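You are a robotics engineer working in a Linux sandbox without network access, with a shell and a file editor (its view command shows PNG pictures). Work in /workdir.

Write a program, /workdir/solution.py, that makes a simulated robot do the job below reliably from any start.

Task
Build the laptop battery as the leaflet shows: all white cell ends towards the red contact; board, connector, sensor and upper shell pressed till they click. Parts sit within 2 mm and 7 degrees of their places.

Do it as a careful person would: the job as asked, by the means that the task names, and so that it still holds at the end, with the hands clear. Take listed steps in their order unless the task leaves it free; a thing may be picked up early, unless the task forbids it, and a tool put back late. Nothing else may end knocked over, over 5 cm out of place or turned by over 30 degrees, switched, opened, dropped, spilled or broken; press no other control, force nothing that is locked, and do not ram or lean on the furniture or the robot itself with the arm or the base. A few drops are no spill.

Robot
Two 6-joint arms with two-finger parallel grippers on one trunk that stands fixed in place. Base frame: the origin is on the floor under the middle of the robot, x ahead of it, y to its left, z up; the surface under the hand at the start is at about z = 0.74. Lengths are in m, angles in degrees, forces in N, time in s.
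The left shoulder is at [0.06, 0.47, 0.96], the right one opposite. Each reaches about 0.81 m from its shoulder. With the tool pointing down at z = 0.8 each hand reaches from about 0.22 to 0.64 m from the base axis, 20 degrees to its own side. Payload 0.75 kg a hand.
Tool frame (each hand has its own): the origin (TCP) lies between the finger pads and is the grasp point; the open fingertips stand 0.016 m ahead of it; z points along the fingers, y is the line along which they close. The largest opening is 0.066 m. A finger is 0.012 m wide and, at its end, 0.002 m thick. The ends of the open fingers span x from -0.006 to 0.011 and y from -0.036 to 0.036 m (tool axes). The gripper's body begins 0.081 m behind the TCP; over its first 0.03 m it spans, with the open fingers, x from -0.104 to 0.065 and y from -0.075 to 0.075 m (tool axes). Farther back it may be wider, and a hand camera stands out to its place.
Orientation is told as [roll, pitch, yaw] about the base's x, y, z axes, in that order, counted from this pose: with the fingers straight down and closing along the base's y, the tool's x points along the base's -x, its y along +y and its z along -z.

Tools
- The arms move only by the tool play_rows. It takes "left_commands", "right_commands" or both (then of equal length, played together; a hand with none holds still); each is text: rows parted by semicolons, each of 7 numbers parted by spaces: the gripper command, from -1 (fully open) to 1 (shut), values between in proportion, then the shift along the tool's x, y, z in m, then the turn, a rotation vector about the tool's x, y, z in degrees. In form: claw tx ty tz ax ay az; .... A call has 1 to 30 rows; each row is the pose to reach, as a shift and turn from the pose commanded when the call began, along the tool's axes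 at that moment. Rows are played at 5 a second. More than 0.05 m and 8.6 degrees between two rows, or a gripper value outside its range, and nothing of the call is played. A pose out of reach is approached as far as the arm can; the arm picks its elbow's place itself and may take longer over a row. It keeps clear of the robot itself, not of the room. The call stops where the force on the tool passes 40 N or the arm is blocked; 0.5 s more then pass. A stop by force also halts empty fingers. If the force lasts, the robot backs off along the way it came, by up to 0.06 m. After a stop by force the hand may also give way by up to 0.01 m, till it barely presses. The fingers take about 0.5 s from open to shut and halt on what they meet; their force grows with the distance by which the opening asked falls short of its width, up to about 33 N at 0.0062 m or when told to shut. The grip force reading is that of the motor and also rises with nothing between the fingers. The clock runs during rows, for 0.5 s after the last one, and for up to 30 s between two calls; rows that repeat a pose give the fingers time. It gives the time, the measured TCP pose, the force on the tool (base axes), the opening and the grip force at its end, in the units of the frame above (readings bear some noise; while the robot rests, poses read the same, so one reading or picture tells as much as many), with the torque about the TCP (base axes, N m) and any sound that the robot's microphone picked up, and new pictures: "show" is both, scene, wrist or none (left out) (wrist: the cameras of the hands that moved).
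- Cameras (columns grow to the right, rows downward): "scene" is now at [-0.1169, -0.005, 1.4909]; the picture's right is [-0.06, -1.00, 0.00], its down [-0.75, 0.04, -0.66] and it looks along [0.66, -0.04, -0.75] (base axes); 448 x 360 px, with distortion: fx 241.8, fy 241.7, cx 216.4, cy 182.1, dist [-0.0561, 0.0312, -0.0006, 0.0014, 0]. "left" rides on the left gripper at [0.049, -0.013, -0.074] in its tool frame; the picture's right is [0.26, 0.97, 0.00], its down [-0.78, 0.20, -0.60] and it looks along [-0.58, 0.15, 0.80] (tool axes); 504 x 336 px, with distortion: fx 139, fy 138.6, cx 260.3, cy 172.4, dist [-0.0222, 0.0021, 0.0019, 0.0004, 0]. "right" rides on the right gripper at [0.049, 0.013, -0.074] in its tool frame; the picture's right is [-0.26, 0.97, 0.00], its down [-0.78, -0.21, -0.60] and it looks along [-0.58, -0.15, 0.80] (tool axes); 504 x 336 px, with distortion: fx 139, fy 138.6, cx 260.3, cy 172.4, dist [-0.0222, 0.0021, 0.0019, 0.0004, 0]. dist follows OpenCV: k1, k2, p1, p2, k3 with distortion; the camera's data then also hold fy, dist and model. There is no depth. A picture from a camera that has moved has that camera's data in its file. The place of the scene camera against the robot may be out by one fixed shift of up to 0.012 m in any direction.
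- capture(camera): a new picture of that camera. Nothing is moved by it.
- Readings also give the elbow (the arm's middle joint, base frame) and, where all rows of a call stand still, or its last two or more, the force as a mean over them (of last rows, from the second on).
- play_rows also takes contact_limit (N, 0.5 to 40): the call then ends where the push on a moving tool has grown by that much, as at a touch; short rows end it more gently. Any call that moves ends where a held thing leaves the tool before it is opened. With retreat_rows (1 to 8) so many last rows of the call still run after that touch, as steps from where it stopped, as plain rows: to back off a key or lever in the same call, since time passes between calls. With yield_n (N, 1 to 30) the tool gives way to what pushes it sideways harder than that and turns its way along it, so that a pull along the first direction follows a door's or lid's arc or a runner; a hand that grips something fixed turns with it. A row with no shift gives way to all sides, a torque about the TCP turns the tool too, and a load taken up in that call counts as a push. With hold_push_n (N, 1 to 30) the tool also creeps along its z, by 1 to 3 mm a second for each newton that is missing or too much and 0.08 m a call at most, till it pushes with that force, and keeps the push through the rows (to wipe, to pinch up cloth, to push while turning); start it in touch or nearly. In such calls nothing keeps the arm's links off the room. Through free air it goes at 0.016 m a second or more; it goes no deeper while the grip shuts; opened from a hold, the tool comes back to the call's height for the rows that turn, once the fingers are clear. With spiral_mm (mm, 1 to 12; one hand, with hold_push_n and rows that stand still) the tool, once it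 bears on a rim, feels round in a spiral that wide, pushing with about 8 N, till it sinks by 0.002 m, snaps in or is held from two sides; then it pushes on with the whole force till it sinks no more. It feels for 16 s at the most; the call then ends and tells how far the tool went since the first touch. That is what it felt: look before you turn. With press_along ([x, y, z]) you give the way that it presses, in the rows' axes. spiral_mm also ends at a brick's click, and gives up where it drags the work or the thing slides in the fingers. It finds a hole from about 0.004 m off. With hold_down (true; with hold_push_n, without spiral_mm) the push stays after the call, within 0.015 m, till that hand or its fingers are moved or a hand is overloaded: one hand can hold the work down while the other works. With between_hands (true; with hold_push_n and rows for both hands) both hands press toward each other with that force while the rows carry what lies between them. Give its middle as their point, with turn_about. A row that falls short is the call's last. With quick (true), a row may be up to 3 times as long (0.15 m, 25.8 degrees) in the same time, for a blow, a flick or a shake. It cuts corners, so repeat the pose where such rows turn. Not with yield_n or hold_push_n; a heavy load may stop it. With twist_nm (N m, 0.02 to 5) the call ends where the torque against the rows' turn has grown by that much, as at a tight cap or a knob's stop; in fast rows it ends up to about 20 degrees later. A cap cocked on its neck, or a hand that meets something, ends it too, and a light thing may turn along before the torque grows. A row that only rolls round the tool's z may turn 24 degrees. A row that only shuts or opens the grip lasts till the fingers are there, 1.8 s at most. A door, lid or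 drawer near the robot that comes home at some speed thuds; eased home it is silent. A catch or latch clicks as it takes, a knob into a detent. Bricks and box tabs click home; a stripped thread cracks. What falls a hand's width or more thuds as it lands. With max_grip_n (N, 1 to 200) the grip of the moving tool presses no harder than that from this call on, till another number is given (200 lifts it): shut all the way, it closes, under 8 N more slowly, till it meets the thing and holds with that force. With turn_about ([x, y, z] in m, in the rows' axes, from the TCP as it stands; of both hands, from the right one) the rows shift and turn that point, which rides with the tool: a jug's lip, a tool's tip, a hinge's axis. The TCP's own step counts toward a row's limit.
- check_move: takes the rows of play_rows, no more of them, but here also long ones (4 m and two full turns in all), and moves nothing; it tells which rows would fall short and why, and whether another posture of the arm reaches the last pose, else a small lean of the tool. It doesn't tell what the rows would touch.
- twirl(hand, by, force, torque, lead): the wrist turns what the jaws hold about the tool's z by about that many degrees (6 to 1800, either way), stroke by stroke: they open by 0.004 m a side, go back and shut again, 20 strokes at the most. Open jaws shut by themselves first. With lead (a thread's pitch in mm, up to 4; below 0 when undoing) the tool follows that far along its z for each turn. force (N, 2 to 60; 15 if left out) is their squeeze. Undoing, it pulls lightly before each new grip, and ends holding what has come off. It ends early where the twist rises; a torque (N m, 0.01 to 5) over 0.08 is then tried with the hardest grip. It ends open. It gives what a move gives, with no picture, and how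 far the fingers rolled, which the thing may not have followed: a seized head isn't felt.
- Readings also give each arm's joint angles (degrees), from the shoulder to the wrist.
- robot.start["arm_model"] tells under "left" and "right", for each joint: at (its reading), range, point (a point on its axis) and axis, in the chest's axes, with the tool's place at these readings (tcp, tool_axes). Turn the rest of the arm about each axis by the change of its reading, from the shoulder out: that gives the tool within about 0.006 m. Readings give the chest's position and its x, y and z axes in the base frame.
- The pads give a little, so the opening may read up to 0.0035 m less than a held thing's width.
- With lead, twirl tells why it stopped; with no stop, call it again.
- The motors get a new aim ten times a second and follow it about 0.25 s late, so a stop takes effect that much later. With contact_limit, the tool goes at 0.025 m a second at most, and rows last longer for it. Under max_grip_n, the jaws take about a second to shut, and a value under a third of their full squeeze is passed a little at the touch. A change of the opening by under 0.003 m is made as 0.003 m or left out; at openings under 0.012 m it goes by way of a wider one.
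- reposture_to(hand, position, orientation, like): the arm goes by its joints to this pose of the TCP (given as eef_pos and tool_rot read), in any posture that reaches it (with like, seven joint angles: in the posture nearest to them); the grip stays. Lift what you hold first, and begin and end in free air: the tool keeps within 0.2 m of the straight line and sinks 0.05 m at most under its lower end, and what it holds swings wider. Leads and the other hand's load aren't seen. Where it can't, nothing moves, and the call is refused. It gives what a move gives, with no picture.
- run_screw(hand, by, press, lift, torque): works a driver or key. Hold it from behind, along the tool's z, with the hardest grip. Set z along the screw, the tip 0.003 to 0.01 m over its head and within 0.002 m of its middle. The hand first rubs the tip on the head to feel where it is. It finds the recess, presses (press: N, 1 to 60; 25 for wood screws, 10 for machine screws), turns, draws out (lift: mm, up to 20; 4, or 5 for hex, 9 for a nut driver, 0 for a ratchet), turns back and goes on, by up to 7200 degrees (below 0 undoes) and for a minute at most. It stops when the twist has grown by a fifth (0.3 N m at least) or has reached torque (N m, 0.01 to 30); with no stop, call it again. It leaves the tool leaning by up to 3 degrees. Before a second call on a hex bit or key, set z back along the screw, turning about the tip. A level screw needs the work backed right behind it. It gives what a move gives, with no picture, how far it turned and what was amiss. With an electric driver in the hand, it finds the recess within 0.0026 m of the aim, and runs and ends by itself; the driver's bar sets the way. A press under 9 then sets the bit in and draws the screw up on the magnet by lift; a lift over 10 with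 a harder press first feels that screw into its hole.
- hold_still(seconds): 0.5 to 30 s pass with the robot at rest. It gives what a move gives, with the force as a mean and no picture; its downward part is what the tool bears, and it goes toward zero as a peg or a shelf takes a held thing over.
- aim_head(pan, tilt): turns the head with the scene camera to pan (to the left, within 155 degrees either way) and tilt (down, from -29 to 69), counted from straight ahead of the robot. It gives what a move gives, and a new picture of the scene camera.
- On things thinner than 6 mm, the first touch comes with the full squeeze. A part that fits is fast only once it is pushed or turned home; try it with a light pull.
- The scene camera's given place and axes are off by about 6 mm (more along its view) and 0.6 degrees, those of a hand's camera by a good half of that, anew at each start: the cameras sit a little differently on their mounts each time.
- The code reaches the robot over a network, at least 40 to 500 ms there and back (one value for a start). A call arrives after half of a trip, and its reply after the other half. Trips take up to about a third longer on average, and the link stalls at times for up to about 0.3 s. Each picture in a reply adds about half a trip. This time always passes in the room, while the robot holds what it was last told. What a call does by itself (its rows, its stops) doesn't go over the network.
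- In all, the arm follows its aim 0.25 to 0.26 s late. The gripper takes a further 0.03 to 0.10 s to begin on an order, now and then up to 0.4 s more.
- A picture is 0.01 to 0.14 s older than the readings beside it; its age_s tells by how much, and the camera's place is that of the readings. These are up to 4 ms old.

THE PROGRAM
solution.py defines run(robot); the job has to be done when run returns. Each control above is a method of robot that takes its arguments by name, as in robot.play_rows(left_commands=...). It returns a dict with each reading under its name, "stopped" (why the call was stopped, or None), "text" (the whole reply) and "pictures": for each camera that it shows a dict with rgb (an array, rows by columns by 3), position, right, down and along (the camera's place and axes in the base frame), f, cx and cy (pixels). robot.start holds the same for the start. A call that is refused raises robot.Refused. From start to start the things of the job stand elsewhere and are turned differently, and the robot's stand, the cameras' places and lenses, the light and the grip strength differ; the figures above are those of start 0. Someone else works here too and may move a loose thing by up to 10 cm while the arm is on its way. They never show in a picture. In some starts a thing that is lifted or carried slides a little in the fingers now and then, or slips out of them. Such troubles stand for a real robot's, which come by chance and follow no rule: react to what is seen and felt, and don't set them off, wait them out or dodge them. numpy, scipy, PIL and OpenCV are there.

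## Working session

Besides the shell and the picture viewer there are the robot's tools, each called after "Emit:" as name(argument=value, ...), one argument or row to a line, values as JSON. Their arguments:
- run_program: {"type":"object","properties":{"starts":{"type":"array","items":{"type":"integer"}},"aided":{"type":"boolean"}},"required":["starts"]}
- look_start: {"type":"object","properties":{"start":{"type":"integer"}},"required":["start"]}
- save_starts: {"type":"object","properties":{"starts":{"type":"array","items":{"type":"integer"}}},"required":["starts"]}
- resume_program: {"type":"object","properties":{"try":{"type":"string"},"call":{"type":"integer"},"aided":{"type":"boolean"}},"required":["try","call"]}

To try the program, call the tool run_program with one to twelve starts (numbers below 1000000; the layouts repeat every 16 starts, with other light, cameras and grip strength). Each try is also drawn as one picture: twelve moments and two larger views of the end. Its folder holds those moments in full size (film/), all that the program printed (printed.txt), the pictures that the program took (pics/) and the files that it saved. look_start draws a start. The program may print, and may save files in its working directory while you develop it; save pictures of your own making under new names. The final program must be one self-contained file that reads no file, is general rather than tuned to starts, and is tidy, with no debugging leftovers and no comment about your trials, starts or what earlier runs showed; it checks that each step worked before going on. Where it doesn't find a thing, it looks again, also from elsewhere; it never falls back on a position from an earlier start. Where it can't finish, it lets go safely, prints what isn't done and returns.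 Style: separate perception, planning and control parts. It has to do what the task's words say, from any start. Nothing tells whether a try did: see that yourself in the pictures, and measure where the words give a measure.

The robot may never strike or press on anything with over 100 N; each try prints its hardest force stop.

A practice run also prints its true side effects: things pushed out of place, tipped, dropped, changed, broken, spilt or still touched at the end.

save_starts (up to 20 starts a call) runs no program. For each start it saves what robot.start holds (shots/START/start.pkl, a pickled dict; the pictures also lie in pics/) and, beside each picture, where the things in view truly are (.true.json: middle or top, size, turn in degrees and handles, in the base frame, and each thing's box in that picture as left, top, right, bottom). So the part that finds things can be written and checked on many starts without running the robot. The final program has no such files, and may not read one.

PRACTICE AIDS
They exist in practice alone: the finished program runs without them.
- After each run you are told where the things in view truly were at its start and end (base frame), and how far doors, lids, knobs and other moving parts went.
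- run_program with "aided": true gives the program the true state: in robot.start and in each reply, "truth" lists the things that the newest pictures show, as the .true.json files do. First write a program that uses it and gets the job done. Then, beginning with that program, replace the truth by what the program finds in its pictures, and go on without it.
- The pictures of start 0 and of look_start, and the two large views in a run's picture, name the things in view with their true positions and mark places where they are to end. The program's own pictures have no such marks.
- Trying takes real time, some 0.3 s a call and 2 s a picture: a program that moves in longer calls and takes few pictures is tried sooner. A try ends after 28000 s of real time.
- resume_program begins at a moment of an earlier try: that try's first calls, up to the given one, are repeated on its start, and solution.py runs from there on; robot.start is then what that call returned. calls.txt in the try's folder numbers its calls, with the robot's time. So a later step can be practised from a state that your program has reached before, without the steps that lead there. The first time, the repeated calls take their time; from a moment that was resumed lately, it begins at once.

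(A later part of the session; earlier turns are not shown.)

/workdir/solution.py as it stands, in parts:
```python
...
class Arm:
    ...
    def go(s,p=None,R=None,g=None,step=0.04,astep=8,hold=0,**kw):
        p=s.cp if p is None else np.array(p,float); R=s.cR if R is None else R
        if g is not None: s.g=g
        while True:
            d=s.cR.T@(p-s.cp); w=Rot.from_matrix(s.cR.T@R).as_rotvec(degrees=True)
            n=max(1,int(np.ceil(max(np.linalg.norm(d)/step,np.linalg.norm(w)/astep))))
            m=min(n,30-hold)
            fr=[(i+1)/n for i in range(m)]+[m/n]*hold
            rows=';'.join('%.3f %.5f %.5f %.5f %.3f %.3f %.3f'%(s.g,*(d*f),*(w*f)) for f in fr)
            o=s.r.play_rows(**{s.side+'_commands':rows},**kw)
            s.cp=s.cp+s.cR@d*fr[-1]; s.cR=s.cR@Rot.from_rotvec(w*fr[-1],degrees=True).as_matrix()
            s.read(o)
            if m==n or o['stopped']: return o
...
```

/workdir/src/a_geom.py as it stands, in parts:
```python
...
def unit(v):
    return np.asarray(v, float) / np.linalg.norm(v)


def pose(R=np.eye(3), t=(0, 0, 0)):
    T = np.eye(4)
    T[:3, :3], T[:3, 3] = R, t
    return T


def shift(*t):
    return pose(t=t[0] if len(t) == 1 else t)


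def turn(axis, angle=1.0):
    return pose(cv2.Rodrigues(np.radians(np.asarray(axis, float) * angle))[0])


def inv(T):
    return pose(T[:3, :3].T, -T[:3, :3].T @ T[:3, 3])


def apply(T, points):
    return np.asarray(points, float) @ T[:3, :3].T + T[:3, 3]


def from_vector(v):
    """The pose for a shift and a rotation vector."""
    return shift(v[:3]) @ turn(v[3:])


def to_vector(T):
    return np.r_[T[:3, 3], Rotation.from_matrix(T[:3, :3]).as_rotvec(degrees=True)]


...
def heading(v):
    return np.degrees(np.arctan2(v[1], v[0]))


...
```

```bash
cd /workdir; cat src/a_geom.py src/c_fit.py; cat dev/lib.py; cat dev/shellfit.py
```

```text
import itertools

import cv2
import numpy as np
from scipy import sparse
from scipy.sparse.linalg import splu
from scipy.spatial import ConvexHull
from scipy.spatial.transform import Rotation

# ======================================================================================
# Geometry. Lengths are in mm, angles in degrees, poses are 4 x 4 matrices.
# ======================================================================================

X, Y, Z = np.eye(3)
TABLE_Z = 740.0


def unit(v):
    return np.asarray(v, float) / np.linalg.norm(v)


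def pose(R=np.eye(3), t=(0, 0, 0)):
    T = np.eye(4)
    T[:3, :3], T[:3, 3] = R, t
    return T


def shift(*t):
    return pose(t=t[0] if len(t) == 1 else t)


def turn(axis, angle=1.0):
    return pose(cv2.Rodrigues(np.radians(np.asarray(axis, float) * angle))[0])


def inv(T):
    return pose(T[:3, :3].T, -T[:3, :3].T @ T[:3, 3])


def apply(T, points):
    return np.asarray(points, float) @ T[:3, :3].T + T[:3, 3]


def from_vector(v):
    """The pose for a shift and a rotation vector."""
    return shift(v[:3]) @ turn(v[3:])


def to_vector(T):
    return np.r_[T[:3, 3], Rotation.from_matrix(T[:3, :3]).as_rotvec(degrees=True)]


def about(frame, v):
    """The motion v, told in the given frame, as a motion of the frame's parent."""
    return frame @ from_vector(v) @ inv(frame)


def distance(A, B):
    """How far two poses lie apart, in mm and degrees."""
    v = to_vector(inv(A) @ B)
    return np.linalg.norm(v[:3]), np.linalg.norm(v[3:])


def heading(v):
    return np.degrees(np.arctan2(v[1], v[0]))


def wrap(angle):
    return (angle + 180.0) % 360.0 - 180.0


class Shape:
    """Coloured convex solids and the edges that they show in a picture."""

    CORNERS = np.array(list(itertools.product((0, 1), repeat=3)))
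    BOX_EDGES = np.array([(a, a | b) for a in range(8) for b in (1, 2, 4) if not a & b])

    def __init__(self):
        self.planes, self.colours, self.corners = [], [], []
        self.edges = np.zeros((0, 2, 3))

    def box(self, x, y, z, colour, edges=True):
        span = np.sort(np.array([x, y, z], float))
        corners = span[np.arange(3), self.CORNERS]
        self.planes.append(np.c_[np.r_[np.eye(3), -np.eye(3)], np.r_[-span[:, 1], span[:, 0]]])
        self.colours.append(colour)
        self.corners.append(corners)
        return self.lines(corners[self.BOX_EDGES]) if edges else self

    def hull(self, points, colour):
        self.planes.append(np.unique(ConvexHull(points).equations.round(4), axis=0))
        self.colours.append(colour)
        self.corners.append(np.array(points, float))
        return self

    def lines(self, edges):
        self.edges = np.concatenate([self.edges, np.asarray(edges, float)])
        return self

    def outline(self, eye):
        """The edges for an eye at that place."""
        return self.edges

    def cast(self, eye, rays, shrink=0.0):
        """Where each ray first enters a solid (in ray lengths), its colour and its normal."""
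        first = np.full(len(rays), np.inf)
        colour, normal = np.zeros((2, len(rays), 3))
        for planes, tone in zip(self.planes, self.colours):
            slope = rays @ planes[:, :3].T
            slope[slope == 0] = 1e-9
            t = -(planes[:, :3] @ eye + planes[:, 3] + shrink) / slope
            entry = np.where(slope < 0, t, -np.inf)
            near = entry.max(1)
            hit = (near < np.where(slope > 0, t, np.inf).min(1)) & (near > 0) & (near < first)
            first[hit], colour[hit] = near[hit], tone
            normal[hit] = planes[entry[hit].argmax(1), :3]
        return first, colour, normal
# ======================================================================================
# Perception: pictures, and the fitting of shapes to their edges
# ======================================================================================

class View:
    """One picture with its lens and the believed pose of its camera."""

    def __init__(self, picture, blur=1.0):
        self.lens = np.array([[picture["f"], 0, picture["cx"]],
                              [0, picture["fy"], picture["cy"]], [0, 0, 1]])
        self.dist = np.array(picture["dist"], float)
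        axes = np.array([picture["right"], picture["down"], picture["along"]], float).T
        self.told = pose(Rotation.from_matrix(axes).as_matrix(),
                         1000 * np.array(picture["position"]))
        self.pose = self.told.copy()
        self.rgb = np.asarray(picture["rgb"], np.float32)
        self.height, self.width = self.rgb.shape[:2]
        self.blur = blur
        self._slopes = {}

    def pixels(self, points):
        """Pixels of points that are given in the camera's frame."""
        depth = np.maximum(points[..., 2], 1.0)
        x, y = points[..., 0] / depth, points[..., 1] / depth
        k1, k2, p1, p2, k3 = self.dist
        r2 = np.minimum(x * x + y * y, 9.0)
        gain = 1 + r2 * (k1 + r2 * (k2 + r2 * k3))
        u = x * gain + 2 * p1 * x * y + p2 * (r2 + 2 * x * x)
        v = y * gain + p1 * (r2 + 2 * y * y) + 2 * p2 * x * y
        return np.stack([u, v], -1) * self.lens.diagonal()[:2] + self.lens[:2, 2]

    def project(self, points):
        return self.pixels(apply(inv(self.pose), points))

    def rays(self, pixels):
        """Directions, in the base frame, in which pixels look."""
        flat = cv2.undistortPointsIter(np.array(pixels, float).reshape(-1, 1, 2), self.lens,
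                                       self.dist, None, None, (3, 20, 1e-6)).reshape(-1, 2)
        return np.c_[flat, np.ones(len(flat))] @ self.pose[:3, :3].T

    def on_level(self, pixels, z):
        rays, eye = self.rays(pixels), self.pose[:3, 3]
        return eye + rays * ((z - eye[2]) / rays[:, 2:])

    def inside(self, pixels, margin=3):
        return ((pixels > margin) & (pixels < np.array([self.width, self.height]) - 1 - margin)).all(-1)

    def slopes(self, smooth):
        """The picture's gradient (rows, columns, direction, colour), a pixel weight that
        evens out strong and faint edges, and the local brightness."""
        if smooth not in self._slopes:
            soft = cv2.GaussianBlur(self.rgb, (0, 0), smooth)
            slope = np.stack(np.gradient(soft, axis=(1, 0)), 2)
            step = np.sqrt((slope ** 2).sum((2, 3))) * 2.5 * self.width_of_edge(smooth)
            step = cv2.GaussianBlur(cv2.dilate(step, np.ones((5, 5))), (0, 0), 1.5)
            level = cv2.GaussianBlur(self.rgb.mean(2), (0, 0), 3)
            self._slopes[smooth] = slope, 1 / (step + 25), level
        return self._slopes[smooth]

    def width_of_edge(self, smooth):
        return np.sqrt(self.blur ** 2 + smooth ** 2 + 1 / 3)


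def cast(bodies, eye, rays, shrink=0.0):
    """Depth and shaded colour of what rays meet among (shape, pose) pairs."""
    first = np.full(len(rays), np.inf)
    colour = np.tile(TABLE_TONE, (len(rays), 1))
    for shape, T in bodies:
        t, tone, normal = shape.cast(apply(inv(T), eye), rays @ T[:3, :3], shrink)
        hit = t < first
        first[hit] = t[hit]
        colour[hit] = tone[hit] * (0.62 + 0.38 * np.maximum(normal[hit] @ T[2, :3], 0))[:, None]
    return first, colour


class Outline:
    """Points along the visible edges of some bodies, grouped into short pieces, each with
    the contrast that the bodies' colours let one expect."""

    STEP, PIECE = 1.0, 9

    def __init__(self, view, bodies, others=(), reach=260.0):
        self.view = view
        self.eyes = [apply(inv(T), view.pose[:3, 3]) for _, T in bodies]
        edges = self.edges(bodies)
        probe = view.pixels(edges[:, :1] + np.linspace(0, 1, 9)[:, None] * np.diff(edges, axis=1))
        pace = np.linalg.norm(np.diff(probe, axis=1), axis=2).clip(1e-3, 150)
        run = np.c_[np.zeros(len(pace)), pace.cumsum(1)]
        count = np.ceil(run[:, -1] / self.STEP).astype(int)
        self.edge = np.repeat(np.arange(len(edges)), count)
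        self.along = np.concatenate([np.interp((np.arange(n) + 0.5) / n * r[-1], r, np.linspace(0, 1, 9))
                                     for n, r in zip(count, run)])
        self.part = 1.0 / count[self.edge]
        self.length = run[self.edge, -1] * self.part
        self.piece = self.edge * 1000 + np.concatenate([np.arange(n) * max(1, round(n / self.PIECE)) // n
                                                        for n in count])
        points = self.points(edges)
        self.keep((points[:, 2] > 12) & view.inside(view.pixels(points), 4)
                  & (np.linalg.norm(points, axis=1) < reach))
        eye, scene = view.pose[:3, 3], list(bodies) + list(others)
        rays = apply(view.pose, self.points(edges)) - eye
        self.keep(cast(scene, eye, rays, 0.03)[0] > 1)
        if not len(self.edge):
            self.expected = np.zeros((0, 3))
            return
        pixels, normals = self.locate(edges)
        first, count = np.unique(self.piece, return_index=True, return_counts=True)[1:]
        middle = first + count // 2
        ahead, behind = (cast(scene, eye, view.rays(pixels[middle] + side * normals[middle]))[1]
                         for side in (0.04, -0.04))
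        self.expected = 2 * (ahead - behind) / (ahead + behind).mean(1, keepdims=True)

    def keep(self, chosen):
        self.edge, self.along = self.edge[chosen], self.along[chosen]
        self.part, self.length = self.part[chosen], self.length[chosen]
        self.piece = np.unique(self.piece[chosen], return_inverse=True)[1]

    def edges(self, bodies):
        camera = inv(self.view.pose)
        return np.concatenate([apply(camera @ T, shape.outline(eye))
                               for (shape, T), eye in zip(bodies, self.eyes)])

    def points(self, edges, ahead=0.0):
        t = (self.along + ahead * self.part)[:, None]
        return edges[self.edge, 0] * (1 - t) + edges[self.edge, 1] * t

    def locate(self, edges):
        pixels = self.view.pixels(self.points(edges))
        run = self.view.pixels(self.points(edges, 0.1)) - pixels
        normals = run[:, ::-1] * [1, -1]
        return pixels, normals / (np.linalg.norm(normals, axis=1, keepdims=True) + 1e-12)

    def agreement(self, bodies, smooth=1.0):
        """From -1 to 1: how well the picture shows the expected contrasts at these poses."""
        if not len(self.edge):
            return 0.0
        slope, weight, _ = self.view.slopes(smooth)
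        pixels, normals = self.locate(self.edges(bodies))
        at = pixels.astype(np.float32)[None]
        seen = sum(cv2.remap(slope[:, :, k], at, None, cv2.INTER_LINEAR)[0] * normals[:, k:k + 1] for k in (0, 1))
        seen *= cv2.remap(weight, at, None, cv2.INTER_LINEAR)[0][:, None] * 2.5 * self.view.width_of_edge(smooth)
        size = np.linalg.norm(self.expected, axis=1, keepdims=True)
        wanted = (self.expected / (size + 0.3))[self.piece]
        return float((seen * wanted).sum() / (np.linalg.norm(wanted, axis=1).sum() + 1e-6))

    def equations(self, place, x, smooth):
        """Normal equations for a step of the parameters x of place(x). The picture's gradient
        is explained by blurred edges whose contrasts are solved for along with the step."""
        view, size = self.view, len(x)
        if len(self.edge) < 10:
            return np.zeros((size, size)), np.zeros(size), 0.0
        slope, weight, level = view.slopes(smooth)
        pixels, normals = self.locate(self.edges(place(x)))
        moves = np.stack([((view.pixels(self.points(self.edges(place(x + 0.01 * e)))) - pixels) * normals).sum(1)
                          for e in np.eye(size)], 1) * 100
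        width = view.width_of_edge(smooth)
        radius = int(np.ceil(2.4 * width))
        grid = np.array([g for g in itertools.product(range(-radius, radius + 1), repeat=2)
                         if np.hypot(*g) <= radius + 0.5])
        near = np.rint(pixels).astype(int)[:, None] + grid
        offset = near - pixels[:, None]
        bell = np.exp(-(offset ** 2).sum(2) / (2 * width ** 2)) / (2 * np.pi * width ** 2)
        bell *= self.length[:, None] * view.inside(near, 0)
        flank = bell * (offset * normals[:, None]).sum(2) / width ** 2
        cells, row = np.unique(near[..., 1].clip(0, view.height - 1) * view.width
                               + near[..., 0].clip(0, view.width - 1), return_inverse=True)
        row = (2 * row.reshape(bell.shape)[..., None] + [0, 1]).ravel()
        starts = np.arange(len(pixels) + 1) * 2 * len(grid)

        def spread(values):
            return sparse.csc_matrix(((values[..., None] * normals[:, None]).ravel(), row, starts),
                                     (2 * len(cells), len(pixels)))

        member = sparse.csr_matrix((np.ones(len(pixels)), self.piece, np.arange(len(pixels) + 1)))
        drawn, moved = (spread(bell) @ member).tocsr(), spread(flank)
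        seen = slope.reshape(-1, 2, 3)[cells].reshape(-1, 3)
        even = np.repeat(weight.ravel()[cells], 2) * 3.3
        centre = near[:, len(grid) // 2]
        bright = member.T @ level[centre[:, 1].clip(0, view.height - 1),
                                  centre[:, 0].clip(0, view.width - 1)] / np.bincount(self.piece)
        likely = self.expected * bright[:, None]
        firm = 1 / (0.6 * np.linalg.norm(likely, axis=1) + 0.15 * bright + 3) ** 2
        trust = even
        for _ in range(2):
            weighted = sparse.diags(trust) @ drawn
            solver = splu((weighted.T @ weighted + sparse.diags(firm)).tocsc())
            contrast = solver.solve(weighted.T @ (seen * trust[:, None]) + firm[:, None] * likely)
            left = seen - drawn @ contrast
            used, misfit = trust, (left ** 2).sum(1) * even ** 2
            trust = even / np.sqrt(1 + np.repeat(misfit[::2] + misfit[1::2], 2) * width ** 2 / 0.2)
        H, g = np.zeros((size, size)), np.zeros(size)
        for k in range(3):
            J = (moved @ (contrast[self.piece, k:k + 1] * moves)) * used[:, None]
            cross = weighted.T @ J
            H += J.T @ J - cross.T @ solver.solve(cross)
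            g += J.T @ (left[:, k] * used)
        explained = 1 - misfit.sum() / (((seen ** 2).sum(1) * even ** 2).sum() + 1e-9)
        return H, g, explained


def refine(view, place, x, spread, others=(), smoothing=(1.2, 0.6), reach=260.0):
    """Fit the parameters of place(x), a list of (shape, pose), to the picture. They are
    expected within `spread` of zero. Gives them, their covariance and the fit's agreement."""
    x, prior = np.array(x, float), np.diag(1.0 / np.square(spread))
    for smooth in smoothing:
        outline = Outline(view, place(x), others, reach)
        for _ in range(5):
            H, g, _ = outline.equations(place, x, smooth)
            step = np.linalg.solve(H + prior, g - prior @ x)
            x += 1.3 * step
            if step @ H @ step < 1.0:
                break
    return x, np.linalg.inv(H + prior), outline.agreement(place(x), smooth)
import glob,pickle,sys,time,os,json
sys.path.insert(0,'/workdir/dev')
for _f in sorted(glob.glob('/workdir/src/[a-z]_*.py')): exec(compile(open(_f).read(),_f,'exec'))
from mont import mont,bgr,zoom
np.set_printoptions(suppress=True,linewidth=200,precision=2)
if 'TABLE_TONE' not in globals(): TABLE_TONE=np.array([125.,132,138])
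def overlay(view,bodies,others=(),crop=None,z=4,gamma=0.6,reach=400,col=(0,255,0)):
    o=Outline(view,bodies,others,reach)
    px=o.locate(o.edges(bodies))[0] if len(o.edge) else np.zeros((0,2))
    if crop is None:
        lo=np.maximum(px.min(0)-8,0).astype(int); hi=np.minimum(px.max(0)+8,[view.width,view.height]).astype(int); crop=(*lo,*hi)
    im=bgr({'rgb':view.rgb.clip(0,255).astype(np.uint8)},crop,z,False,gamma)
    for u,v in (px-crop[:2]+.5)*z:
        if 0<=u<im.shape[1] and 0<=v<im.shape[0]: im[int(v),int(u)]=col
    return im
from lib import *
G=(75,77,80);FL=(66,68,70);NE=(200,200,200)
P0=dict(zf=2.,ledge=7.5,lipx=26.5,lipy=110.5,inx=25.,iny=109.,w0=16.,w1=18.,zw=11.5,r0=-6.,r1=-3.,zr=10.5,pitch=69.6,gap=2.4,nub=1.6,nubd=1.8,zn=6.,strip=107.2,zs=10.,
  A0=-102.,A1=-99.,B0=-83.,B1=-80.,C0=-76.,C1=-73.,D0=-38.5,D1=-35.5,E0=-4.,E1=-1.,F0=101.,F1=104.,zc=11.5,
  nz=5.,nx=33.,nxi=28.4,ny=127.,nyi=112.4,tab=97.,nb=38.,ox=0.,oy=0.,sx=22.,sy=120.,sr=3.,bx=28.,by=112.,top=11.5)
def build(p):
    s=Shape(); g=type('P',(),p)
    s.box((-g.bx,g.bx),(-g.by,g.by),(0,g.zf),FL,False)
    for k in(-1,1):
        s.box((k*g.inx,k*g.bx),(-g.by,g.by),(0,g.ledge),G,False); s.box((-g.bx,g.bx),(k*g.iny,k*g.by),(0,g.ledge),G,False)
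        s.box((k*g.inx,k*g.lipx),(-g.lipy,g.lipy),(0,g.top),G,False); s.box((-g.lipx,g.lipx),(k*g.iny,k*g.lipy),(0,g.top),G,False)
    for x,y,z in((g.bx,g.by,(0,g.ledge)),(g.lipx,g.lipy,(g.ledge,g.top)),(g.inx,g.iny,(g.zf,g.top))):
        e=Shape().box((-x,x),(-y,y),z,G).edges
        if z[0]==g.ledge: e=e[~((e[:,0,2]==g.ledge)&(e[:,1,2]==g.ledge))] if 0 else e
        s.lines(e)
    s.box((g.w0,g.w1),(-g.iny,g.iny),(g.zf,g.zw),G)
    for a in 'ABCDEF': s.box((g.w1,g.inx),(p[a+'0'],p[a+'1']),(g.zf,g.zc),G)
    for k in(-1,0,1):
        s.box((g.r0,g.r1),(k*g.pitch-g.pitch/2+g.gap,k*g.pitch+g.pitch/2-g.gap),(g.zf,g.zr),G)
        for e in(-1,1):
            y=k*g.pitch+e*(g.pitch/2-g.gap)
            s.box((-g.inx,-g.inx+g.nubd),(y,y-e*g.nub),(g.zf,g.zn),G); s.box((g.w0-g.nubd,g.w0),(y,y-e*g.nub),(g.zf,g.zn),G)
    s.box((-g.inx,g.w0),(-g.iny,-g.strip),(g.zf,g.zs),(190,50,45)); s.box((-g.inx,g.w0),(g.iny,g.strip),(g.zf,g.zs),(35,35,35))
    for k in(-1,1):
        s.box((-g.nx+g.ox,g.nx+g.ox),(k*g.nyi+g.oy,k*g.ny+g.oy),(0,g.nz),NE)
        for e in(-1,1): s.box((e*g.nxi+g.ox,e*g.nx+g.ox),(k*g.tab+g.oy,k*g.nyi+g.oy),(0,g.nz),NE)
        s.box((g.nx+g.ox,g.nb+g.ox),(k*g.nyi+g.oy,k*g.ny+g.oy),(0,g.nz),NE)
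    s.box((g.nx+g.ox,g.nb+g.ox),(-g.nyi+g.oy,g.nyi+g.oy),(0,g.nz),NE)
    return s
if __name__=='__main__':
    from scipy.optimize import least_squares
    src=open('dev/ba0.py').read()
    D=pickle.load(open('runs/006_start2/D.pkl','rb')); D4=pickle.load(open('runs/004_start2/D.pkl','rb'))
    P=lambda k:D[k][1]['pictures']['right'] if k<100 else D4[k-100][1]['pictures']['right']
    obs=[]; exec(src[src.index('def add('):src.index('V=sorted')])
    def pts(p):
        g=type('P',(),p); d={}
        for n,k in(('R',-1),('L',1)):
            d['s'+n+'B']=(g.sx,k*g.sy,g.nz); d['s'+n+'F']=(-g.sx,k*g.sy,g.nz); d['n'+n+'B']=(g.nb,k*g.ny,g.nz); d['n'+n+'F']=(-g.nx,k*g.ny,g.nz); d['j'+n+'B']=(g.nx,k*g.nyi,g.nz)
            d['t'+n+'Fo']=(-g.nx,k*g.tab,g.nz); d['r'+n+'b']=(g.r1,k*(1.5*g.pitch-g.gap),g.zr); d['r'+n+'f']=(g.r0,k*(1.5*g.pitch-g.gap),g.zr)
            d['nub'+n+'B']=(g.w0-g.nubd/2,k*(1.5*g.pitch-g.gap-g.nub/2),g.zn);d['nub'+n+'F']=(-g.inx+g.nubd/2,k*(1.5*g.pitch-g.gap-g.nub/2),g.zn)
        d['tRFi']=(-g.nxi,-g.tab,g.nz); d['lipRF']=(-g.lipx,-g.lipy,g.top); d['lipRB']=(g.lipx,-g.lipy,g.top); d['rRf0']=(g.r0,-(1.5*g.pitch-g.gap),g.zf)
        for i,(a,b) in enumerate(((-1,-1),(-1,1),(1,-1),(1,1))):
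            d['r%db'%(i+1)]=(g.r1,a*g.pitch/2+b*g.gap,g.zr); d['nub%d'%(i+1)]=(g.w0-g.nubd/2,a*g.pitch/2+b*(g.gap+g.nub/2),g.zn)
        for a in 'ABCDEF':
            for n,x in(('f',g.w1),('b',g.inx)):
                d[a+n+'r']=(x,p[a+'0'],g.zc); d[a+n+'l']=(x,p[a+'1'],g.zc)
        return d
    V=sorted({o[0] for o in obs}); VW={k:View(P(k)) for k in V}; S=shift(448,-90,740); N=list(P0); p0=np.array(list(P0.values()))
    def res(x):
        d=pts(dict(zip(N,p0+x[:len(N)]))); r=[]
        for k,c in zip(V,x[len(N):].reshape(-1,6)):
            v=VW[k]; v.pose=shift(c[:3])@v.told@turn(v.told[:3,:3].T@c[3:]); ob=[o for o in obs if o[0]==k]
            r+=list((v.project(apply(S,[d[o[1]] for o in ob]))-[o[2:] for o in ob]).ravel())
        return np.r_[r,x[:len(N)]*np.array([5 if n in('top','nyi','nxi') else 0.15 for n in N]),x[len(N):]*0.02]
    s=least_squares(res,np.zeros(len(N)+6*len(V)),loss='soft_l1',f_scale=0.5); res(s.x)
    p=dict(zip(N,p0+s.x[:len(N)])); print({k:round(float(v),1) for k,v in p.items()}); print(s.x[len(N):].reshape(-1,6)); print(np.median(abs(s.fun[:2*len(obs)])))
    pickle.dump((p,{k:VW[k].pose for k in V}),open('dev/shell1.pkl','wb'))
    mont([overlay(VW[k],[(build(p),S)],crop=(120,0,400,135),z=3) for k in (0,2,5,8,9,110)],2,'v/a.png')
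```

```bash
cd /workdir; cat dev/mont.py dev/e1.py; cat shots/0/pics/*scene*.true.json | head -c 3000; ls shots/0/pics; python3 -c "
import pickle;print(pickle.load(open('dev/shell2.pkl','rb'))[0])"; python3 -c "
import pickle;s=pickle.load(open('shots/0/start.pkl','rb'));print(s.keys());print(s['arm_model'])"
```

```text
import sys,pickle,cv2,numpy as np
def mont(ims,cols,out,labels=None):
    h=max(i.shape[0] for i in ims); w=max(i.shape[1] for i in ims)
    rows=(len(ims)+cols-1)//cols; M=np.zeros((rows*h,cols*w,3),np.uint8)
    for k,i in enumerate(ims):
        i=np.ascontiguousarray(i)
        if labels is not None: cv2.putText(i,str(labels[k]),(4,18),0,0.6,(0,255,255),2)
        M[k//cols*h:k//cols*h+i.shape[0],k%cols*w:k%cols*w+i.shape[1]]=i
    cv2.imwrite(out,M)
def bgr(p,crop=None,z=1,flip=True,gamma=1):
    im=p['rgb'][:,:,::-1]
    if gamma!=1: im=((im/255.)**gamma*255).astype(np.uint8)
    if crop: im=im[crop[1]:crop[3],crop[0]:crop[2]]
    if flip: im=im[::-1,::-1]
    return cv2.resize(np.ascontiguousarray(im),None,fx=z,fy=z,interpolation=cv2.INTER_CUBIC)
def zoom(p,crop,z,gamma=0.6,grid=10):
    im=bgr(p,crop,z,False,gamma)
    for x in range((crop[0]//grid+1)*grid,crop[2],grid):
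        X=int((x-crop[0]+.5)*z); cv2.line(im,(X,0),(X,6),(0,0,255),1); cv2.putText(im,str(x),(X-12,18),0,0.4,(0,0,255),1)
    for y in range((crop[1]//grid+1)*grid,crop[3],grid):
        Y=int((y-crop[1]+.5)*z); cv2.line(im,(0,Y),(6,Y),(0,0,255),1); cv2.putText(im,str(y),(8,Y+4),0,0.4,(0,0,255),1)
    return im
def run(robot):
    L=Arm(robot,'left'); R=Arm(robot,'right')
    L.go([0.3,0.35,1.03]); L.rep()
    D=[]
    def shot(A,tag):
        o=robot.capture(camera=A.side); D.append((tag,o,A.o,A.side)); A.rep(tag+str(len(D)-1))
        return o
    def go(p,r,tag=None,A=R,g=None):
        Rm=rpy2R(r) if len(np.shape(r))==1 else r
        q=ik(A.side,p,Rm)
        if q is None or q[1]>69: print('unreach',p,r); return
        A.go(p,Rm,hold=2,g=g)
        if tag: shot(A,tag)
    go([0.48,-0.2,0.85],[0,-25,0])
    for y in (-0.195,-0.15,-0.10,-0.05,0.01):
        go([0.50,y,0.785],[0,-25,0],'shell')
    go([0.45,-0.1,0.85],[0,0,0])
    go([0.45,-0.1,0.85],Rx(30)@rpy2R([0,0,90]))
    for y in (0.05,-0.03,-0.09,-0.15):
        go([0.455,y,0.785],Rx(30)@rpy2R([0,0,90]),'shell')
    go([0.45,-0.15,0.85],[0,0,0])
    go([0.45,-0.15,0.85],Rx(-25)@rpy2R([0,0,-90]))
    for y in (-0.23,-0.18):
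        go([0.455,y,0.785],Rx(-25)@rpy2R([0,0,-90]),'shell')
    go([0.45,-0.17,0.85],[0,0,-120])
    for y in (-0.17,-0.1):
        go([0.44,y,0.785],[0,0,-130],'shell')
    go([0.45,-0.17,0.85],[0,0,0])
    # stiffness
    go([0.425,-0.24,0.80],[0,0,0],g=1)
    go([0.445,-0.24,0.78],[0,0,0],'press')
    for z in np.arange(0.77,0.715,-0.004):
        R.go([0.445,-0.24,z],hold=2); R.rep('z%.3f'%z)
        if R.o['stopped']: print(R.o['text']); break
        if abs(z-0.75)<1e-4 or abs(z-0.73)<1e-4 or abs(z-0.718)<1e-4: shot(R,'press')
    R.go([0.445,-0.24,0.78],hold=2); R.rep('up')
    R.go([0.445,-0.24,0.73],hold=2,contact_limit=3); R.rep('cl'); print(R.o['text'])
    R.go(hold=2); R.rep('stay')
    R.go(R.cp+[0,0,0.05],hold=2); R.rep('up')
    R.cp=R.p.copy()
    o=robot.reposture_to(hand='right',position=[0.445,-0.24,0.80],orientation=[0,0,0]); R.read(o); R.cp=np.array([0.445,-0.24,0.80]); R.cR=rpy2R([0,0,0]); R.rep('repost'); print(o['text'])
    for ax in range(3):
        for d in (1,1,1,1,1,1,-1,-1,-1,-1,-1,-1,-1,-1,1,1):
            R.go(R.cp+np.eye(3)[ax]*d*0.001); R.rep('ax%d'%ax)
    go([0.36,-0.02,0.90],[0,0,0],g=-1)
    go([0.36,0.20,0.93],Rx(-60)@rpy2R([0,0,-90]),A=L)
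    shot(L,'grip')
    go([0.36,-0.02,0.90],[0,0,90]); shot(L,'grip')
    go([0.36,-0.02,0.90],[0,0,45],g=1); shot(L,'grip')
    D.append(('scene',robot.capture(camera='scene'),R.o,'scene'))
    pickle.dump(D,open('D.pkl','wb'))
{"time_s": 0.0, "things": [{"name": "minus contact", "centre": [0.356, -0.234, 0.755], "size": [0.004, 0.04, 0.018], "yaw": -92.0, "tilt": 0, "foot_top_z": [0.746, 0.764], "box": [274, 211, 278, 223]}, {"name": "bridge contact", "centre": [0.354, -0.282, 0.755], "size": [0.004, 0.04, 0.018], "yaw": -92.0, "tilt": 0, "foot_top_z": [0.746, 0.764], "box": [287, 210, 292, 223]}, {"name": "bridge contact", "centre": [0.422, -0.237, 0.755], "size": [0.004, 0.04, 0.018], "yaw": -92.0, "tilt": 0, "foot_top_z": [0.746, 0.764], "box": [272, 197, 275, 208]}, {"name": "plus contact", "centre": [0.42, -0.285, 0.755], "size": [0.004, 0.04, 0.018], "yaw": -92.0, "tilt": 0, "foot_top_z": [0.746, 0.764], "box": [283, 196, 288, 207]}, {"name": "battery cell", "centre": [0.295, 0.164, 0.749], "size": [0.065, 0.018, 0.018], "yaw": -115.0, "tilt": 0, "foot_top_z": [0.74, 0.758], "box": [155, 233, 174, 244]}, {"name": "battery cell", "centre": [0.345, -0.05, 0.749], "size": [0.065, 0.018, 0.018], "yaw": 151.0, "tilt": 0, "foot_top_z": [0.74, 0.758], "box": [220, 214, 232, 231]}, {"name": "battery cell", "centre": [0.45, 0.186, 0.755], "size": [0.065, 0.018, 0.018], "yaw": 93.0, "tilt": 0, "foot_top_z": [0.746, 0.764], "box": [154, 198, 171, 204]}, {"name": "battery cell", "centre": [0.659, 0.077, 0.749], "size": [0.065, 0.018, 0.018], "yaw": -94.0, "tilt": 0, "foot_top_z": [0.74, 0.758], "box": [184, 161, 199, 165]}, {"name": "battery cell", "centre": [0.324, 0.027, 0.749], "size": [0.065, 0.018, 0.018], "yaw": 70.0, "tilt": 0, "foot_top_z": [0.74, 0.758], "box": [195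, 224, 214, 234]}, {"name": "battery cell", "centre": [0.614, 0.176, 0.752], "size": [0.065, 0.018, 0.018], "yaw": -45.0, "tilt": 9, "foot_top_z": [0.739, 0.766], "box": [161, 166, 175, 176]}, {"name": "control board", "centre": [0.363, -0.311, 0.749], "size": [0.1, 0.006, 0.018], "yaw": -174.0, "tilt": 93, "foot_top_z": [0.745, 0.753], "box": [288, 203, 303, 227]}, {"name": "connector", "centre": [0.298, -0.125, 0.743], "size": [0.034, 0.006, 0.024], "yaw": -122.0, "tilt": 90, "foot_top_z": [0.74, 0.746], "box": [243, 229, 254, 239]}, {"name": "heat sensor", "centre": [0.658, -0.179, 0.743], "size": [0.016, 0.006, 0.018], "yaw": 39.0, "tilt": 90, "foot_top_z": [0.74, 0.746]}, {"name": "upper battery shell", "centre": [0.581, -0.06, 0.747], "size": [0.224, 0.056, 0.015], "yaw": -84.0, "tilt": 0, "foot_top_z": [0.74, 0.754], "box": [197, 166, 251, 184]}, {"name": "contact rest", "centre": [0.447, -0.262, 0.745], "size": [0.11, 0.25, 0.011], "yaw": -92.0, "tilt": 0, "foot_top_z": [0.74, 0.751], "box": [259, 174, 299, 227]}, {"name": "wide red plug", "centre": [0.45, -0.36, 0.744], "size": [0.017, 0.009, 0.043], "yaw": -90.0, "tilt": 90, "foot_top_z": [0.74, 0.749], "box": [299, 192, 305, 201]}]}000_left.json
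000_left.png
000_left.true.json
000_right.json
000_right.png
000_right.true.json
000_scene.json
000_scene.png
000_scene.true.json
{'zf': np.float64(2.2825985034543774), 'ledge': np.float64(8.669192098583942), 'lipx': np.float64(26.215242356417164), 'lipy': np.float64(110.14889624439036), 'inx': np.float64(24.952135652579873), 'iny': np.float64(109.02610619447691), 'w0': np.float64(15.859732725545383), 'w1': np.float64(17.902598862473262), 'zw': np.float64(11.186010222987175), 'r0': np.float64(-6.000464836654571), 'r1': np.float64(-3.1648480722624517), 'zr': np.float64(11.223619141494023), 'pitch': np.float64(70.0073310462761), 'gap': np.float64(2.309473522821894), 'nub': np.float64(1.6718929375131917), 'nubd': np.float64(1.7358087778521716), 'zn': np.float64(5.2144861837244445), 'strip': np.float64(107.52948579324789), 'zs': np.float64(8.562619712757302), 'A0': np.float64(-102.06549946284717), 'A1': np.float64(-99.32947660817098), 'B0': np.float64(-82.71357254859818), 'B1': np.float64(-79.96100980612673), 'C0': np.float64(-75.17764019375429), 'C1': np.float64(-72.33576894394011), 'D0': np.float64(-37.65186638052407), 'D1': np.float64(-33.8217322654232), 'E0': np.float64(-2.198286369519193), 'E1': np.float64(0.6152435643109827), 'F0': np.float64(101.44314470747595), 'F1': np.float64(104.15616106992371), 'zc': np.float64(10.163073504027656), 'nz': np.float64(5.115317551428736), 'nx': np.float64(33.78676317692358), 'nxi': np.float64(29.157720004135278), 'ny': np.float64(127.69727426893488), 'nyi': np.float64(112.81255419996668), 'tab': np.float64(96.16144013828307), 'nb': np.float64(39.26539116638325), 'ox': np.float64(0.21325352150811114), 'oy': np.float64(0.1745241253652926), 'sx': np.float64(21.838248373206557), 'sy': np.float64(119.7433669264536), 'sr': np.float64(3.0),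 'bx': np.float64(28.0), 'by': np.float64(112.0), 'top': np.float64(11.500486134947275)}
dict_keys(['stopped', 'text', 't', 'left_eef_pos', 'left_tool_rot', 'left_wrist_force', 'left_wrist_torque', 'left_finger_gap', 'left_finger_force', 'left_joint angles', 'left_elbow', 'right_eef_pos', 'right_tool_rot', 'right_wrist_force', 'right_wrist_torque', 'right_finger_gap', 'right_finger_force', 'right_joint angles', 'right_elbow', 'chest position', 'chest axes', 'head pan, tilt', 'pictures', 'arm_model'])
{'left': {'at': [53.27, 22.86, 0.0, 63.48, -0.06, 94.53, 53.07], 'range': [[-175.0, 175.0], [-104.0, 70.0], [0.0, 0.0], [2.0, 178.0], [-175.0, 175.0], [-105.0, 126.0], [-175.0, 175.0]], 'point': [[0.06, 0.47, -0.048], [0.06, 0.47, 0.0], [0.06, 0.47, 0.0], [0.1625, 0.3326, 0.2533], [0.2819, 0.1726, 0.2661], [0.3415, 0.0927, 0.2724], [0.3407, 0.094, 0.1677]], 'axis': [[0.0, 0.0, -1.0], [0.8015, 0.598, 0.0], [0.0, 0.0, 0.0], [0.8015, 0.598, 0.0], [-0.5968, 0.7999, -0.0638], [0.8015, 0.5981, 0.001], [0.0083, -0.0127, 0.9999]], 'slides': [False, False, False, False, False, False, False], 'tcp': [0.34, 0.0952, 0.0727], 'tool_axes': [[-1.0, 0.0026, 0.0075], [0.0027, 0.9999, 0.0127], [-0.0075, 0.0127, -0.9999]]}, 'right': {'at': [36.08, 12.15, 0.0, 80.11, 0.07, 88.7, 35.83], 'range': [[-175.0, 175.0], [-104.0, 70.0], [0.0, 0.0], [2.0, 178.0], [-175.0, 175.0], [-105.0, 126.0], [-175.0, 175.0]], 'point': [[0.06, -0.47, -0.0481], [0.06, -0.47, 0.0], [0.06, -0.47, 0.0], [0.1581, -0.3985, 0.2808], [0.3196, -0.2809, 0.2729], [0.4004, -0.222, 0.269], [0.3989, -0.2229, 0.1642]], 'axis': [[0.0, 0.0, 1.0], [-0.5889, 0.8082, 0.0], [0.0, 0.0, 0.0], [-0.5889, 0.8082, 0.0], [0.8076, 0.5884, -0.0393], [-0.5888, 0.8083, 0.0013], [-0.0142, -0.0087, -0.9999]], 'slides': [False, False, False, False, False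, False, False], 'tcp': [0.3976, -0.2238, 0.0692], 'tool_axes': [[-0.9999, -0.0034, 0.0134], [-0.0035, 1.0, -0.0087], [-0.0134, -0.0087, -0.9999]]}}
```

View /workdir/start0/pics/000_scene.png

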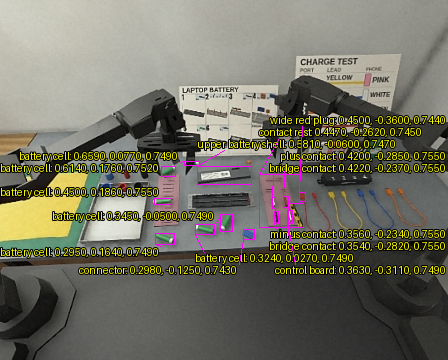

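```bash
cd /workdir; cat > src/b_kin.py <<'EOF'
class Chain:
    """Kinematics of one arm. The joints are waist, shoulder, elbow, forearm roll, wrist
    pitch and wrist roll; all functions take stacks of postures or poses."""

    UPPER, FORE, HAND = np.array([59.5, 0.0, 300.0]), 300.0, 200.0
    LOW = np.array([-170, -100, 24, -170, 10, -171])
    HIGH = np.array([170, 68.5, 170, 170, 122, 171])

    def __init__(self, shoulder):
        self.shoulder = np.asarray(shoulder, float)

    @staticmethod
    def spin(axis, angles):
        c, s = np.cos(np.radians(angles)), np.sin(np.radians(angles))
        i, j = (axis + 1) % 3, (axis + 2) % 3
        R = np.zeros(np.shape(angles) + (3, 3))
        R[..., axis, axis], R[..., i, i], R[..., j, j], R[..., j, i], R[..., i, j] = 1, c, c, s, -s
        return R

    def forward(self, q):
        q = np.moveaxis(np.asarray(q, float), -1, 0)
        waist = self.spin(2, q[0])
        fore = waist @ self.spin(1, q[1] + q[2])
        R = fore @ self.spin(2, q[3]) @ self.spin(1, q[4]) @ self.spin(2, q[5])
        T = np.zeros(R.shape[:-2] + (4, 4))
        T[..., :3, :3], T[..., 3, 3] = R, 1
        T[..., :3, 3] = (self.shoulder + waist @ self.spin(1, q[1]) @ self.UPPER
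                         + self.FORE * fore[..., 2] + self.HAND * R[..., 2])
        return T

    def inverse(self, T):
        """Postures for tool poses. A pose beyond the reach gives an elbow below its range."""
        R = T[..., :3, :3]
        x, y, z = np.moveaxis(T[..., :3, 3] - self.HAND * R[..., 2] - self.shoulder, -1, 0)
        upper, offset = np.linalg.norm(self.UPPER), np.arctan2(self.UPPER[0], self.UPPER[2])
        cos = ((x * x + y * y + z * z - upper ** 2 - self.FORE ** 2) / (2 * upper * self.FORE)).clip(-1, 1)
        bend = np.arccos(cos)
        lift = np.arctan2(np.hypot(x, y), z) - np.arctan2(self.FORE * np.sin(bend), upper + self.FORE * cos)
        waist, shoulder, elbow = np.degrees([np.arctan2(y, x), lift - offset, bend + offset])
        M = np.swapaxes(self.spin(2, waist) @ self.spin(1, shoulder + elbow), -1, -2) @ R
        wrist = np.degrees([np.arctan2(M[..., 1, 2], M[..., 0, 2]), np.arccos(M[..., 2, 2].clip(-1, 1)),
                            np.arctan2(M[..., 2, 1], -M[..., 2, 0])])
        return np.stack([waist, shoulder, elbow, *wrist], -1)

    def margin(self, T):
        """Degrees that are left to the nearest joint limit at these poses."""
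        q = self.inverse(T)
        return np.minimum(q - self.LOW, self.HIGH - q).min(-1)
EOF
cat > dev/ex.py <<'EOF'
import pickle,time
np.set_printoptions(suppress=True,linewidth=200,precision=2)
DOWN=np.diag([-1.,1,-1,1])
def tool(p,yaw=0,lean=0,towards=0):
    "tool pose: fingers point down, leaning so that the tip points to azimuth `towards`"
    a=np.radians(towards)
    return shift(p)@turn([np.sin(a),-np.cos(a),0],lean)@turn(Z,yaw)@DOWN
class XArm:
    def __init__(s,robot,side,D):
        s.r=robot; s.side=side; s.sign=1 if side=='left' else -1; s.ch=Chain([60,470*s.sign,960]); s.take(robot.start); s.aim=s.T.copy(); s.g=-1; s.D=D
    def take(s,o):
        s.o=o; s.T=shift(1000*np.array(o[s.side+'_eef_pos']))@pose(Rotation.from_euler('xyz',o[s.side+'_tool_rot'],degrees=True).as_matrix())@DOWN
        s.gap=1000*o[s.side+'_finger_gap']; s.F=np.array(o[s.side+'_wrist_force'])
    def play(s,Ts,tag=None,**kw):
        for i in range(0,len(Ts),30):
            c=Ts[i:i+30]; last=i+30>=len(Ts)
            rows=';'.join('%.4f '%s.g+'%.6f %.6f %.6f %.4f %.4f %.4f'%tuple(to_vector(inv(s.aim)@T)*[.001,.001,.001,1,1,1]) for T in c)
            if tag and last: kw['show']='wrist'
            o=s.r.play_rows(**{s.side+'_commands':rows},**kw); s.take(o); s.aim=c[-1].copy()
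            s.D.append(dict(side=s.side,tag=tag if last else None,aim=s.aim.copy(),T=s.T.copy(),gap=s.gap,o=o))
            if o['stopped']: print('STOP',o['stopped'],o['text'][:300]); s.aim=s.T.copy(); break
        return o
    def jpath(s,A,B):
        qa,qb=s.ch.inverse(A),s.ch.inverse(B); n=1
        while True:
            Ts=s.ch.forward(qa+np.linspace(0,1,n+1)[:,None]*(qb-qa))
            if all(d<45 and a<8.2 for d,a in map(distance,Ts[:-1],Ts[1:])): return list(Ts[1:])
            n+=1
    def line(s,A,B,step=40):
        v=to_vector(inv(A)@B); n=max(1,int(np.ceil(max(np.linalg.norm(v[:3])/step,np.linalg.norm(v[3:])/8))))
        return [A@from_vector(v*k/n) for k in range(1,n+1)]
    def up(s,T,z):
        h=max(0,z-T[2,3]); U=shift(0,0,h)@T
        while s.ch.margin(U)<0: U=shift(5*unit(s.ch.shoulder-U[:3,3]))@U
        return U
    def go(s,T,tag=None,z=860,hold=2,**kw):
        if s.ch.margin(T)<-1: print('unreach',tag); return None
        A,B=s.up(s.aim,z),s.up(T,z)
        return s.play(s.line(s.aim,A)+s.jpath(A,B)+s.line(B,T)+[T]*hold,tag,**kw)
    def to(s,T,tag=None,hold=2,step=40,**kw): return s.play(s.line(s.aim,T,step)+[T]*hold,tag,**kw)
    def opening(s,w): s.g=1-2*w/66
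    def rep(s,tag=''):
        print(tag,s.side,'t',s.o['t'],'p',s.T[:3,3].round(1),'lag',s.ch.inverse(s.aim)-s.ch.inverse(s.T),'F',s.F,'gap',round(s.gap,1))
EOF
cat > dev/e2.py <<'EOF'
def run(robot):
    D=[]; L=XArm(robot,'left',D); R=XArm(robot,'right',D); t0=time.time()
    rng=np.random.default_rng(int(abs(L.T[0,3]*10)))
    for A in (L,R):
        T=tool([450,330*A.sign,1250],0,95,0)
        A.go(T,z=0)
        for w in (66,52,36,20,8,0):
            A.opening(w); A.to(T,'finger',hold=4)
        A.opening(66); A.go(tool([300,380*A.sign,1050],-30*A.sign),z=0)
    o=robot.capture(camera='scene'); D.append(dict(side='scene',tag='scene',o=o))
    things=o['truth']; things=things['things'] if isinstance(things,dict) else things
    cs=[t for t in things if t['name']=='contact rest'][0]['centre']; y0=min((-90,-40,10,60,110,160),key=lambda y:abs(y-220-cs[1]*1000))
    print('y0',y0,[t['name'] for t in things])
    for A in (R,L):
        seen=set()
        for t in things:
            n=t['name']; c=np.array(t['centre'])*1000
            if not any(k in n for k in('cell','board','connector','sensor','upper','minus','plus','bridge')) or 'rest' in n: continue
            if (c[1]>0)!=(A is L) or n in seen: continue
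            seen.add(n); k=0
            for yaw in rng.permutation(8)*45+t['yaw']+10:
                for lean in (0,15,30):
                    T=tool([c[0],c[1],0],yaw,lean,heading(c-A.ch.shoulder))
                    T[2,3]=800+(10 if 'contact' in n else 0); T=shift(-25*T[:3,0]*[1,1,0])@shift(-T[:3,2]*[1,1,0]*50)@T
                    if A.ch.margin(T)>0: break
                else: continue
                A.go(T,n); k+=1
                if k==(2 if 'contact' in n or 'cell' in n else 3): break
        k=0
        for _ in range(3000):
            T=tool([448+rng.uniform(-50,40),y0+A.sign*rng.uniform(0,130),rng.uniform(800,850)],rng.uniform(-180,180),rng.uniform(0,35),rng.uniform(-180,180))
            if A.ch.margin(T)<1 or apply(T,[[-104,0,-100],[65,0,-80],[0,75,-80],[0,-75,-80]])[:,2].min()<810: continue
            A.go(T,'shell'); k+=1
            if k==14: break
        A.go(tool([300,380*A.sign,1050],-30*A.sign),z=950)
    pickle.dump(D,open('D.pkl','wb')); print('real',time.time()-t0,len(D))
EOF
cat src/a_geom.py src/b_kin.py dev/ex.py dev/e2.py > solution.py
python3 - <<'EOF'
import json,glob
for s in range(16):
    th={}
    for f in glob.glob(f'/workdir/shots/{s}/pics/*.true.json'):
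        for t in json.load(open(f))['things']: th[(t['name'],tuple(t['centre']))]=t
    out=[]
    for (n,c),t in sorted(th.items()):
        k={'battery cell':'c','control board':'B','connector':'K','heat sensor':'S','upper battery shell':'U','contact rest':'rest'}.get(n)
        if k: out.append('%s(%d,%d,%d%s)'%(k,c[0]*1000,c[1]*1000,t['yaw'],'' if t['tilt'] in(0,90) else ' t%d'%t['tilt']))
    print(s,' '.join(out))
EOF
```

```text
0 c(295,164,-115) c(324,27,70) c(345,-50,151) c(450,186,93) c(614,176,-45 t9) c(659,77,-94) K(298,-125,-122) rest(447,-262,-92) B(363,-311,-174 t93) S(658,-179,39) U(581,-60,-84)
1 c(280,186,-87) c(300,281,85) c(342,123,15) c(348,262,-88) c(362,9,-24) c(652,174,-104) K(300,-188,-46) rest(472,-148,-97) B(592,-121,-30 t93) S(283,4,-120) U(563,52,-93)
2 c(282,135,-77) c(340,-167,152) c(361,-65,-135) c(394,55,179) c(628,-53,-88) c(666,144,116 t84) K(631,-213,-105) B(528,-418,120 t93) S(304,-48,49) U(533,-71,-86)
3 c(287,200,-171) c(288,158,178) c(301,98,-38) c(353,-4,69) c(364,160,-99) c(591,201,49 t180) K(291,-22,-45) B(638,-129,-87 t93) S(311,-214,-175) U(578,53,-93)
4 c(278,340,63) c(358,288,-180) c(583,48,-107) c(595,343,56 t3) c(605,174,164) c(610,256,149) K(396,191,-84) B(501,-174,22 t93) S(452,-16,162) U(316,140,78)
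5 c(303,125,-135) c(324,24,117) c(462,156,174) c(468,220,-90) c(638,151,-122) c(658,283,115 t180) K(322,-261,171 t88) B(344,-68,135 t93) S(393,-142,67) U(565,-16,-74)
6 c(304,116,-51) c(312,343,102) c(379,125,114) c(433,329,92) c(483,254,-6) c(623,329,-92 t137) K(571,247,-17) B(334,32,-33 t93) S(502,-187,65) U(549,103,-88)
7 c(298,246,156 t6) c(332,126,-13) c(355,74,-16) c(428,220,90) c(460,151,4) c(626,199,137) K(598,-253,-139) rest(392,-220,-93) B(331,-64,95 t93) S(512,-115,153) U(603,-14,-89)
8 c(287,70,110) c(311,-14,157) c(335,210,6) c(338,116,70 t9) c(465,104,-180 t143) c(623,219,1) K(328,-145,-117) B(310,-278,168 t93) S(619,-171,-116) U(566,-20,90)
9 c(372,184,-90) c(399,-36,-122) c(408,63,162) c(418,-136,-64) c(654,164,131) c(662,82,6) K(338,57,146) B(658,-239,60 t93) S(398,-384,179) U(661,-62,-80)
10 c(326,247,51) c(376,98,21) c(388,153,-167) c(411,194,174) c(436,-35,94) c(438,270,90) K(351,-9,-1) rest(503,-163,-92) B(339,-100,-86 t93) S(361,41,-45) U(630,49,-88)
11 c(331,295,178) c(355,105,2) c(400,-10,124) c(437,101,-84) c(644,218,153 t7) c(710,329,96) K(423,174,65) rest(493,-151,-98) B(645,-131,-139 t89) S(355,-279,-1) U(592,62,-92)
12 c(274,142,-80) c(297,-8,89) c(329,69,-151) c(453,116,118 t2) c(508,170,-90) c(673,179,-157) K(342,-195,46 t82) rest(435,-250,-81) B(359,-41,111 t93) S(596,-219,26) U(566,-26,-101)
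13 c(305,39,136) c(308,223,-148 t147) c(310,-64,128) c(374,-3,101) c(409,126,-28) c(585,98,179) K(611,-255,47 t101) B(535,-208,127 t97) S(384,-74,-68) U(563,-40,-90)
14 c(286,164,-166) c(288,329,25) c(320,97,-83) c(361,233,80) c(430,297,99 t6) c(622,315,45) K(374,39,-47) B(507,-223,29 t93) U(578,119,-102)
15 c(339,125,-105) c(348,14,-37) c(451,232,39) c(508,284,99) c(593,313,-45) c(613,223,-93) K(283,-25,5) rest(431,-150,-88) B(481,-281,-103 t71) S(345,-61,100) U(554,60,93)
```

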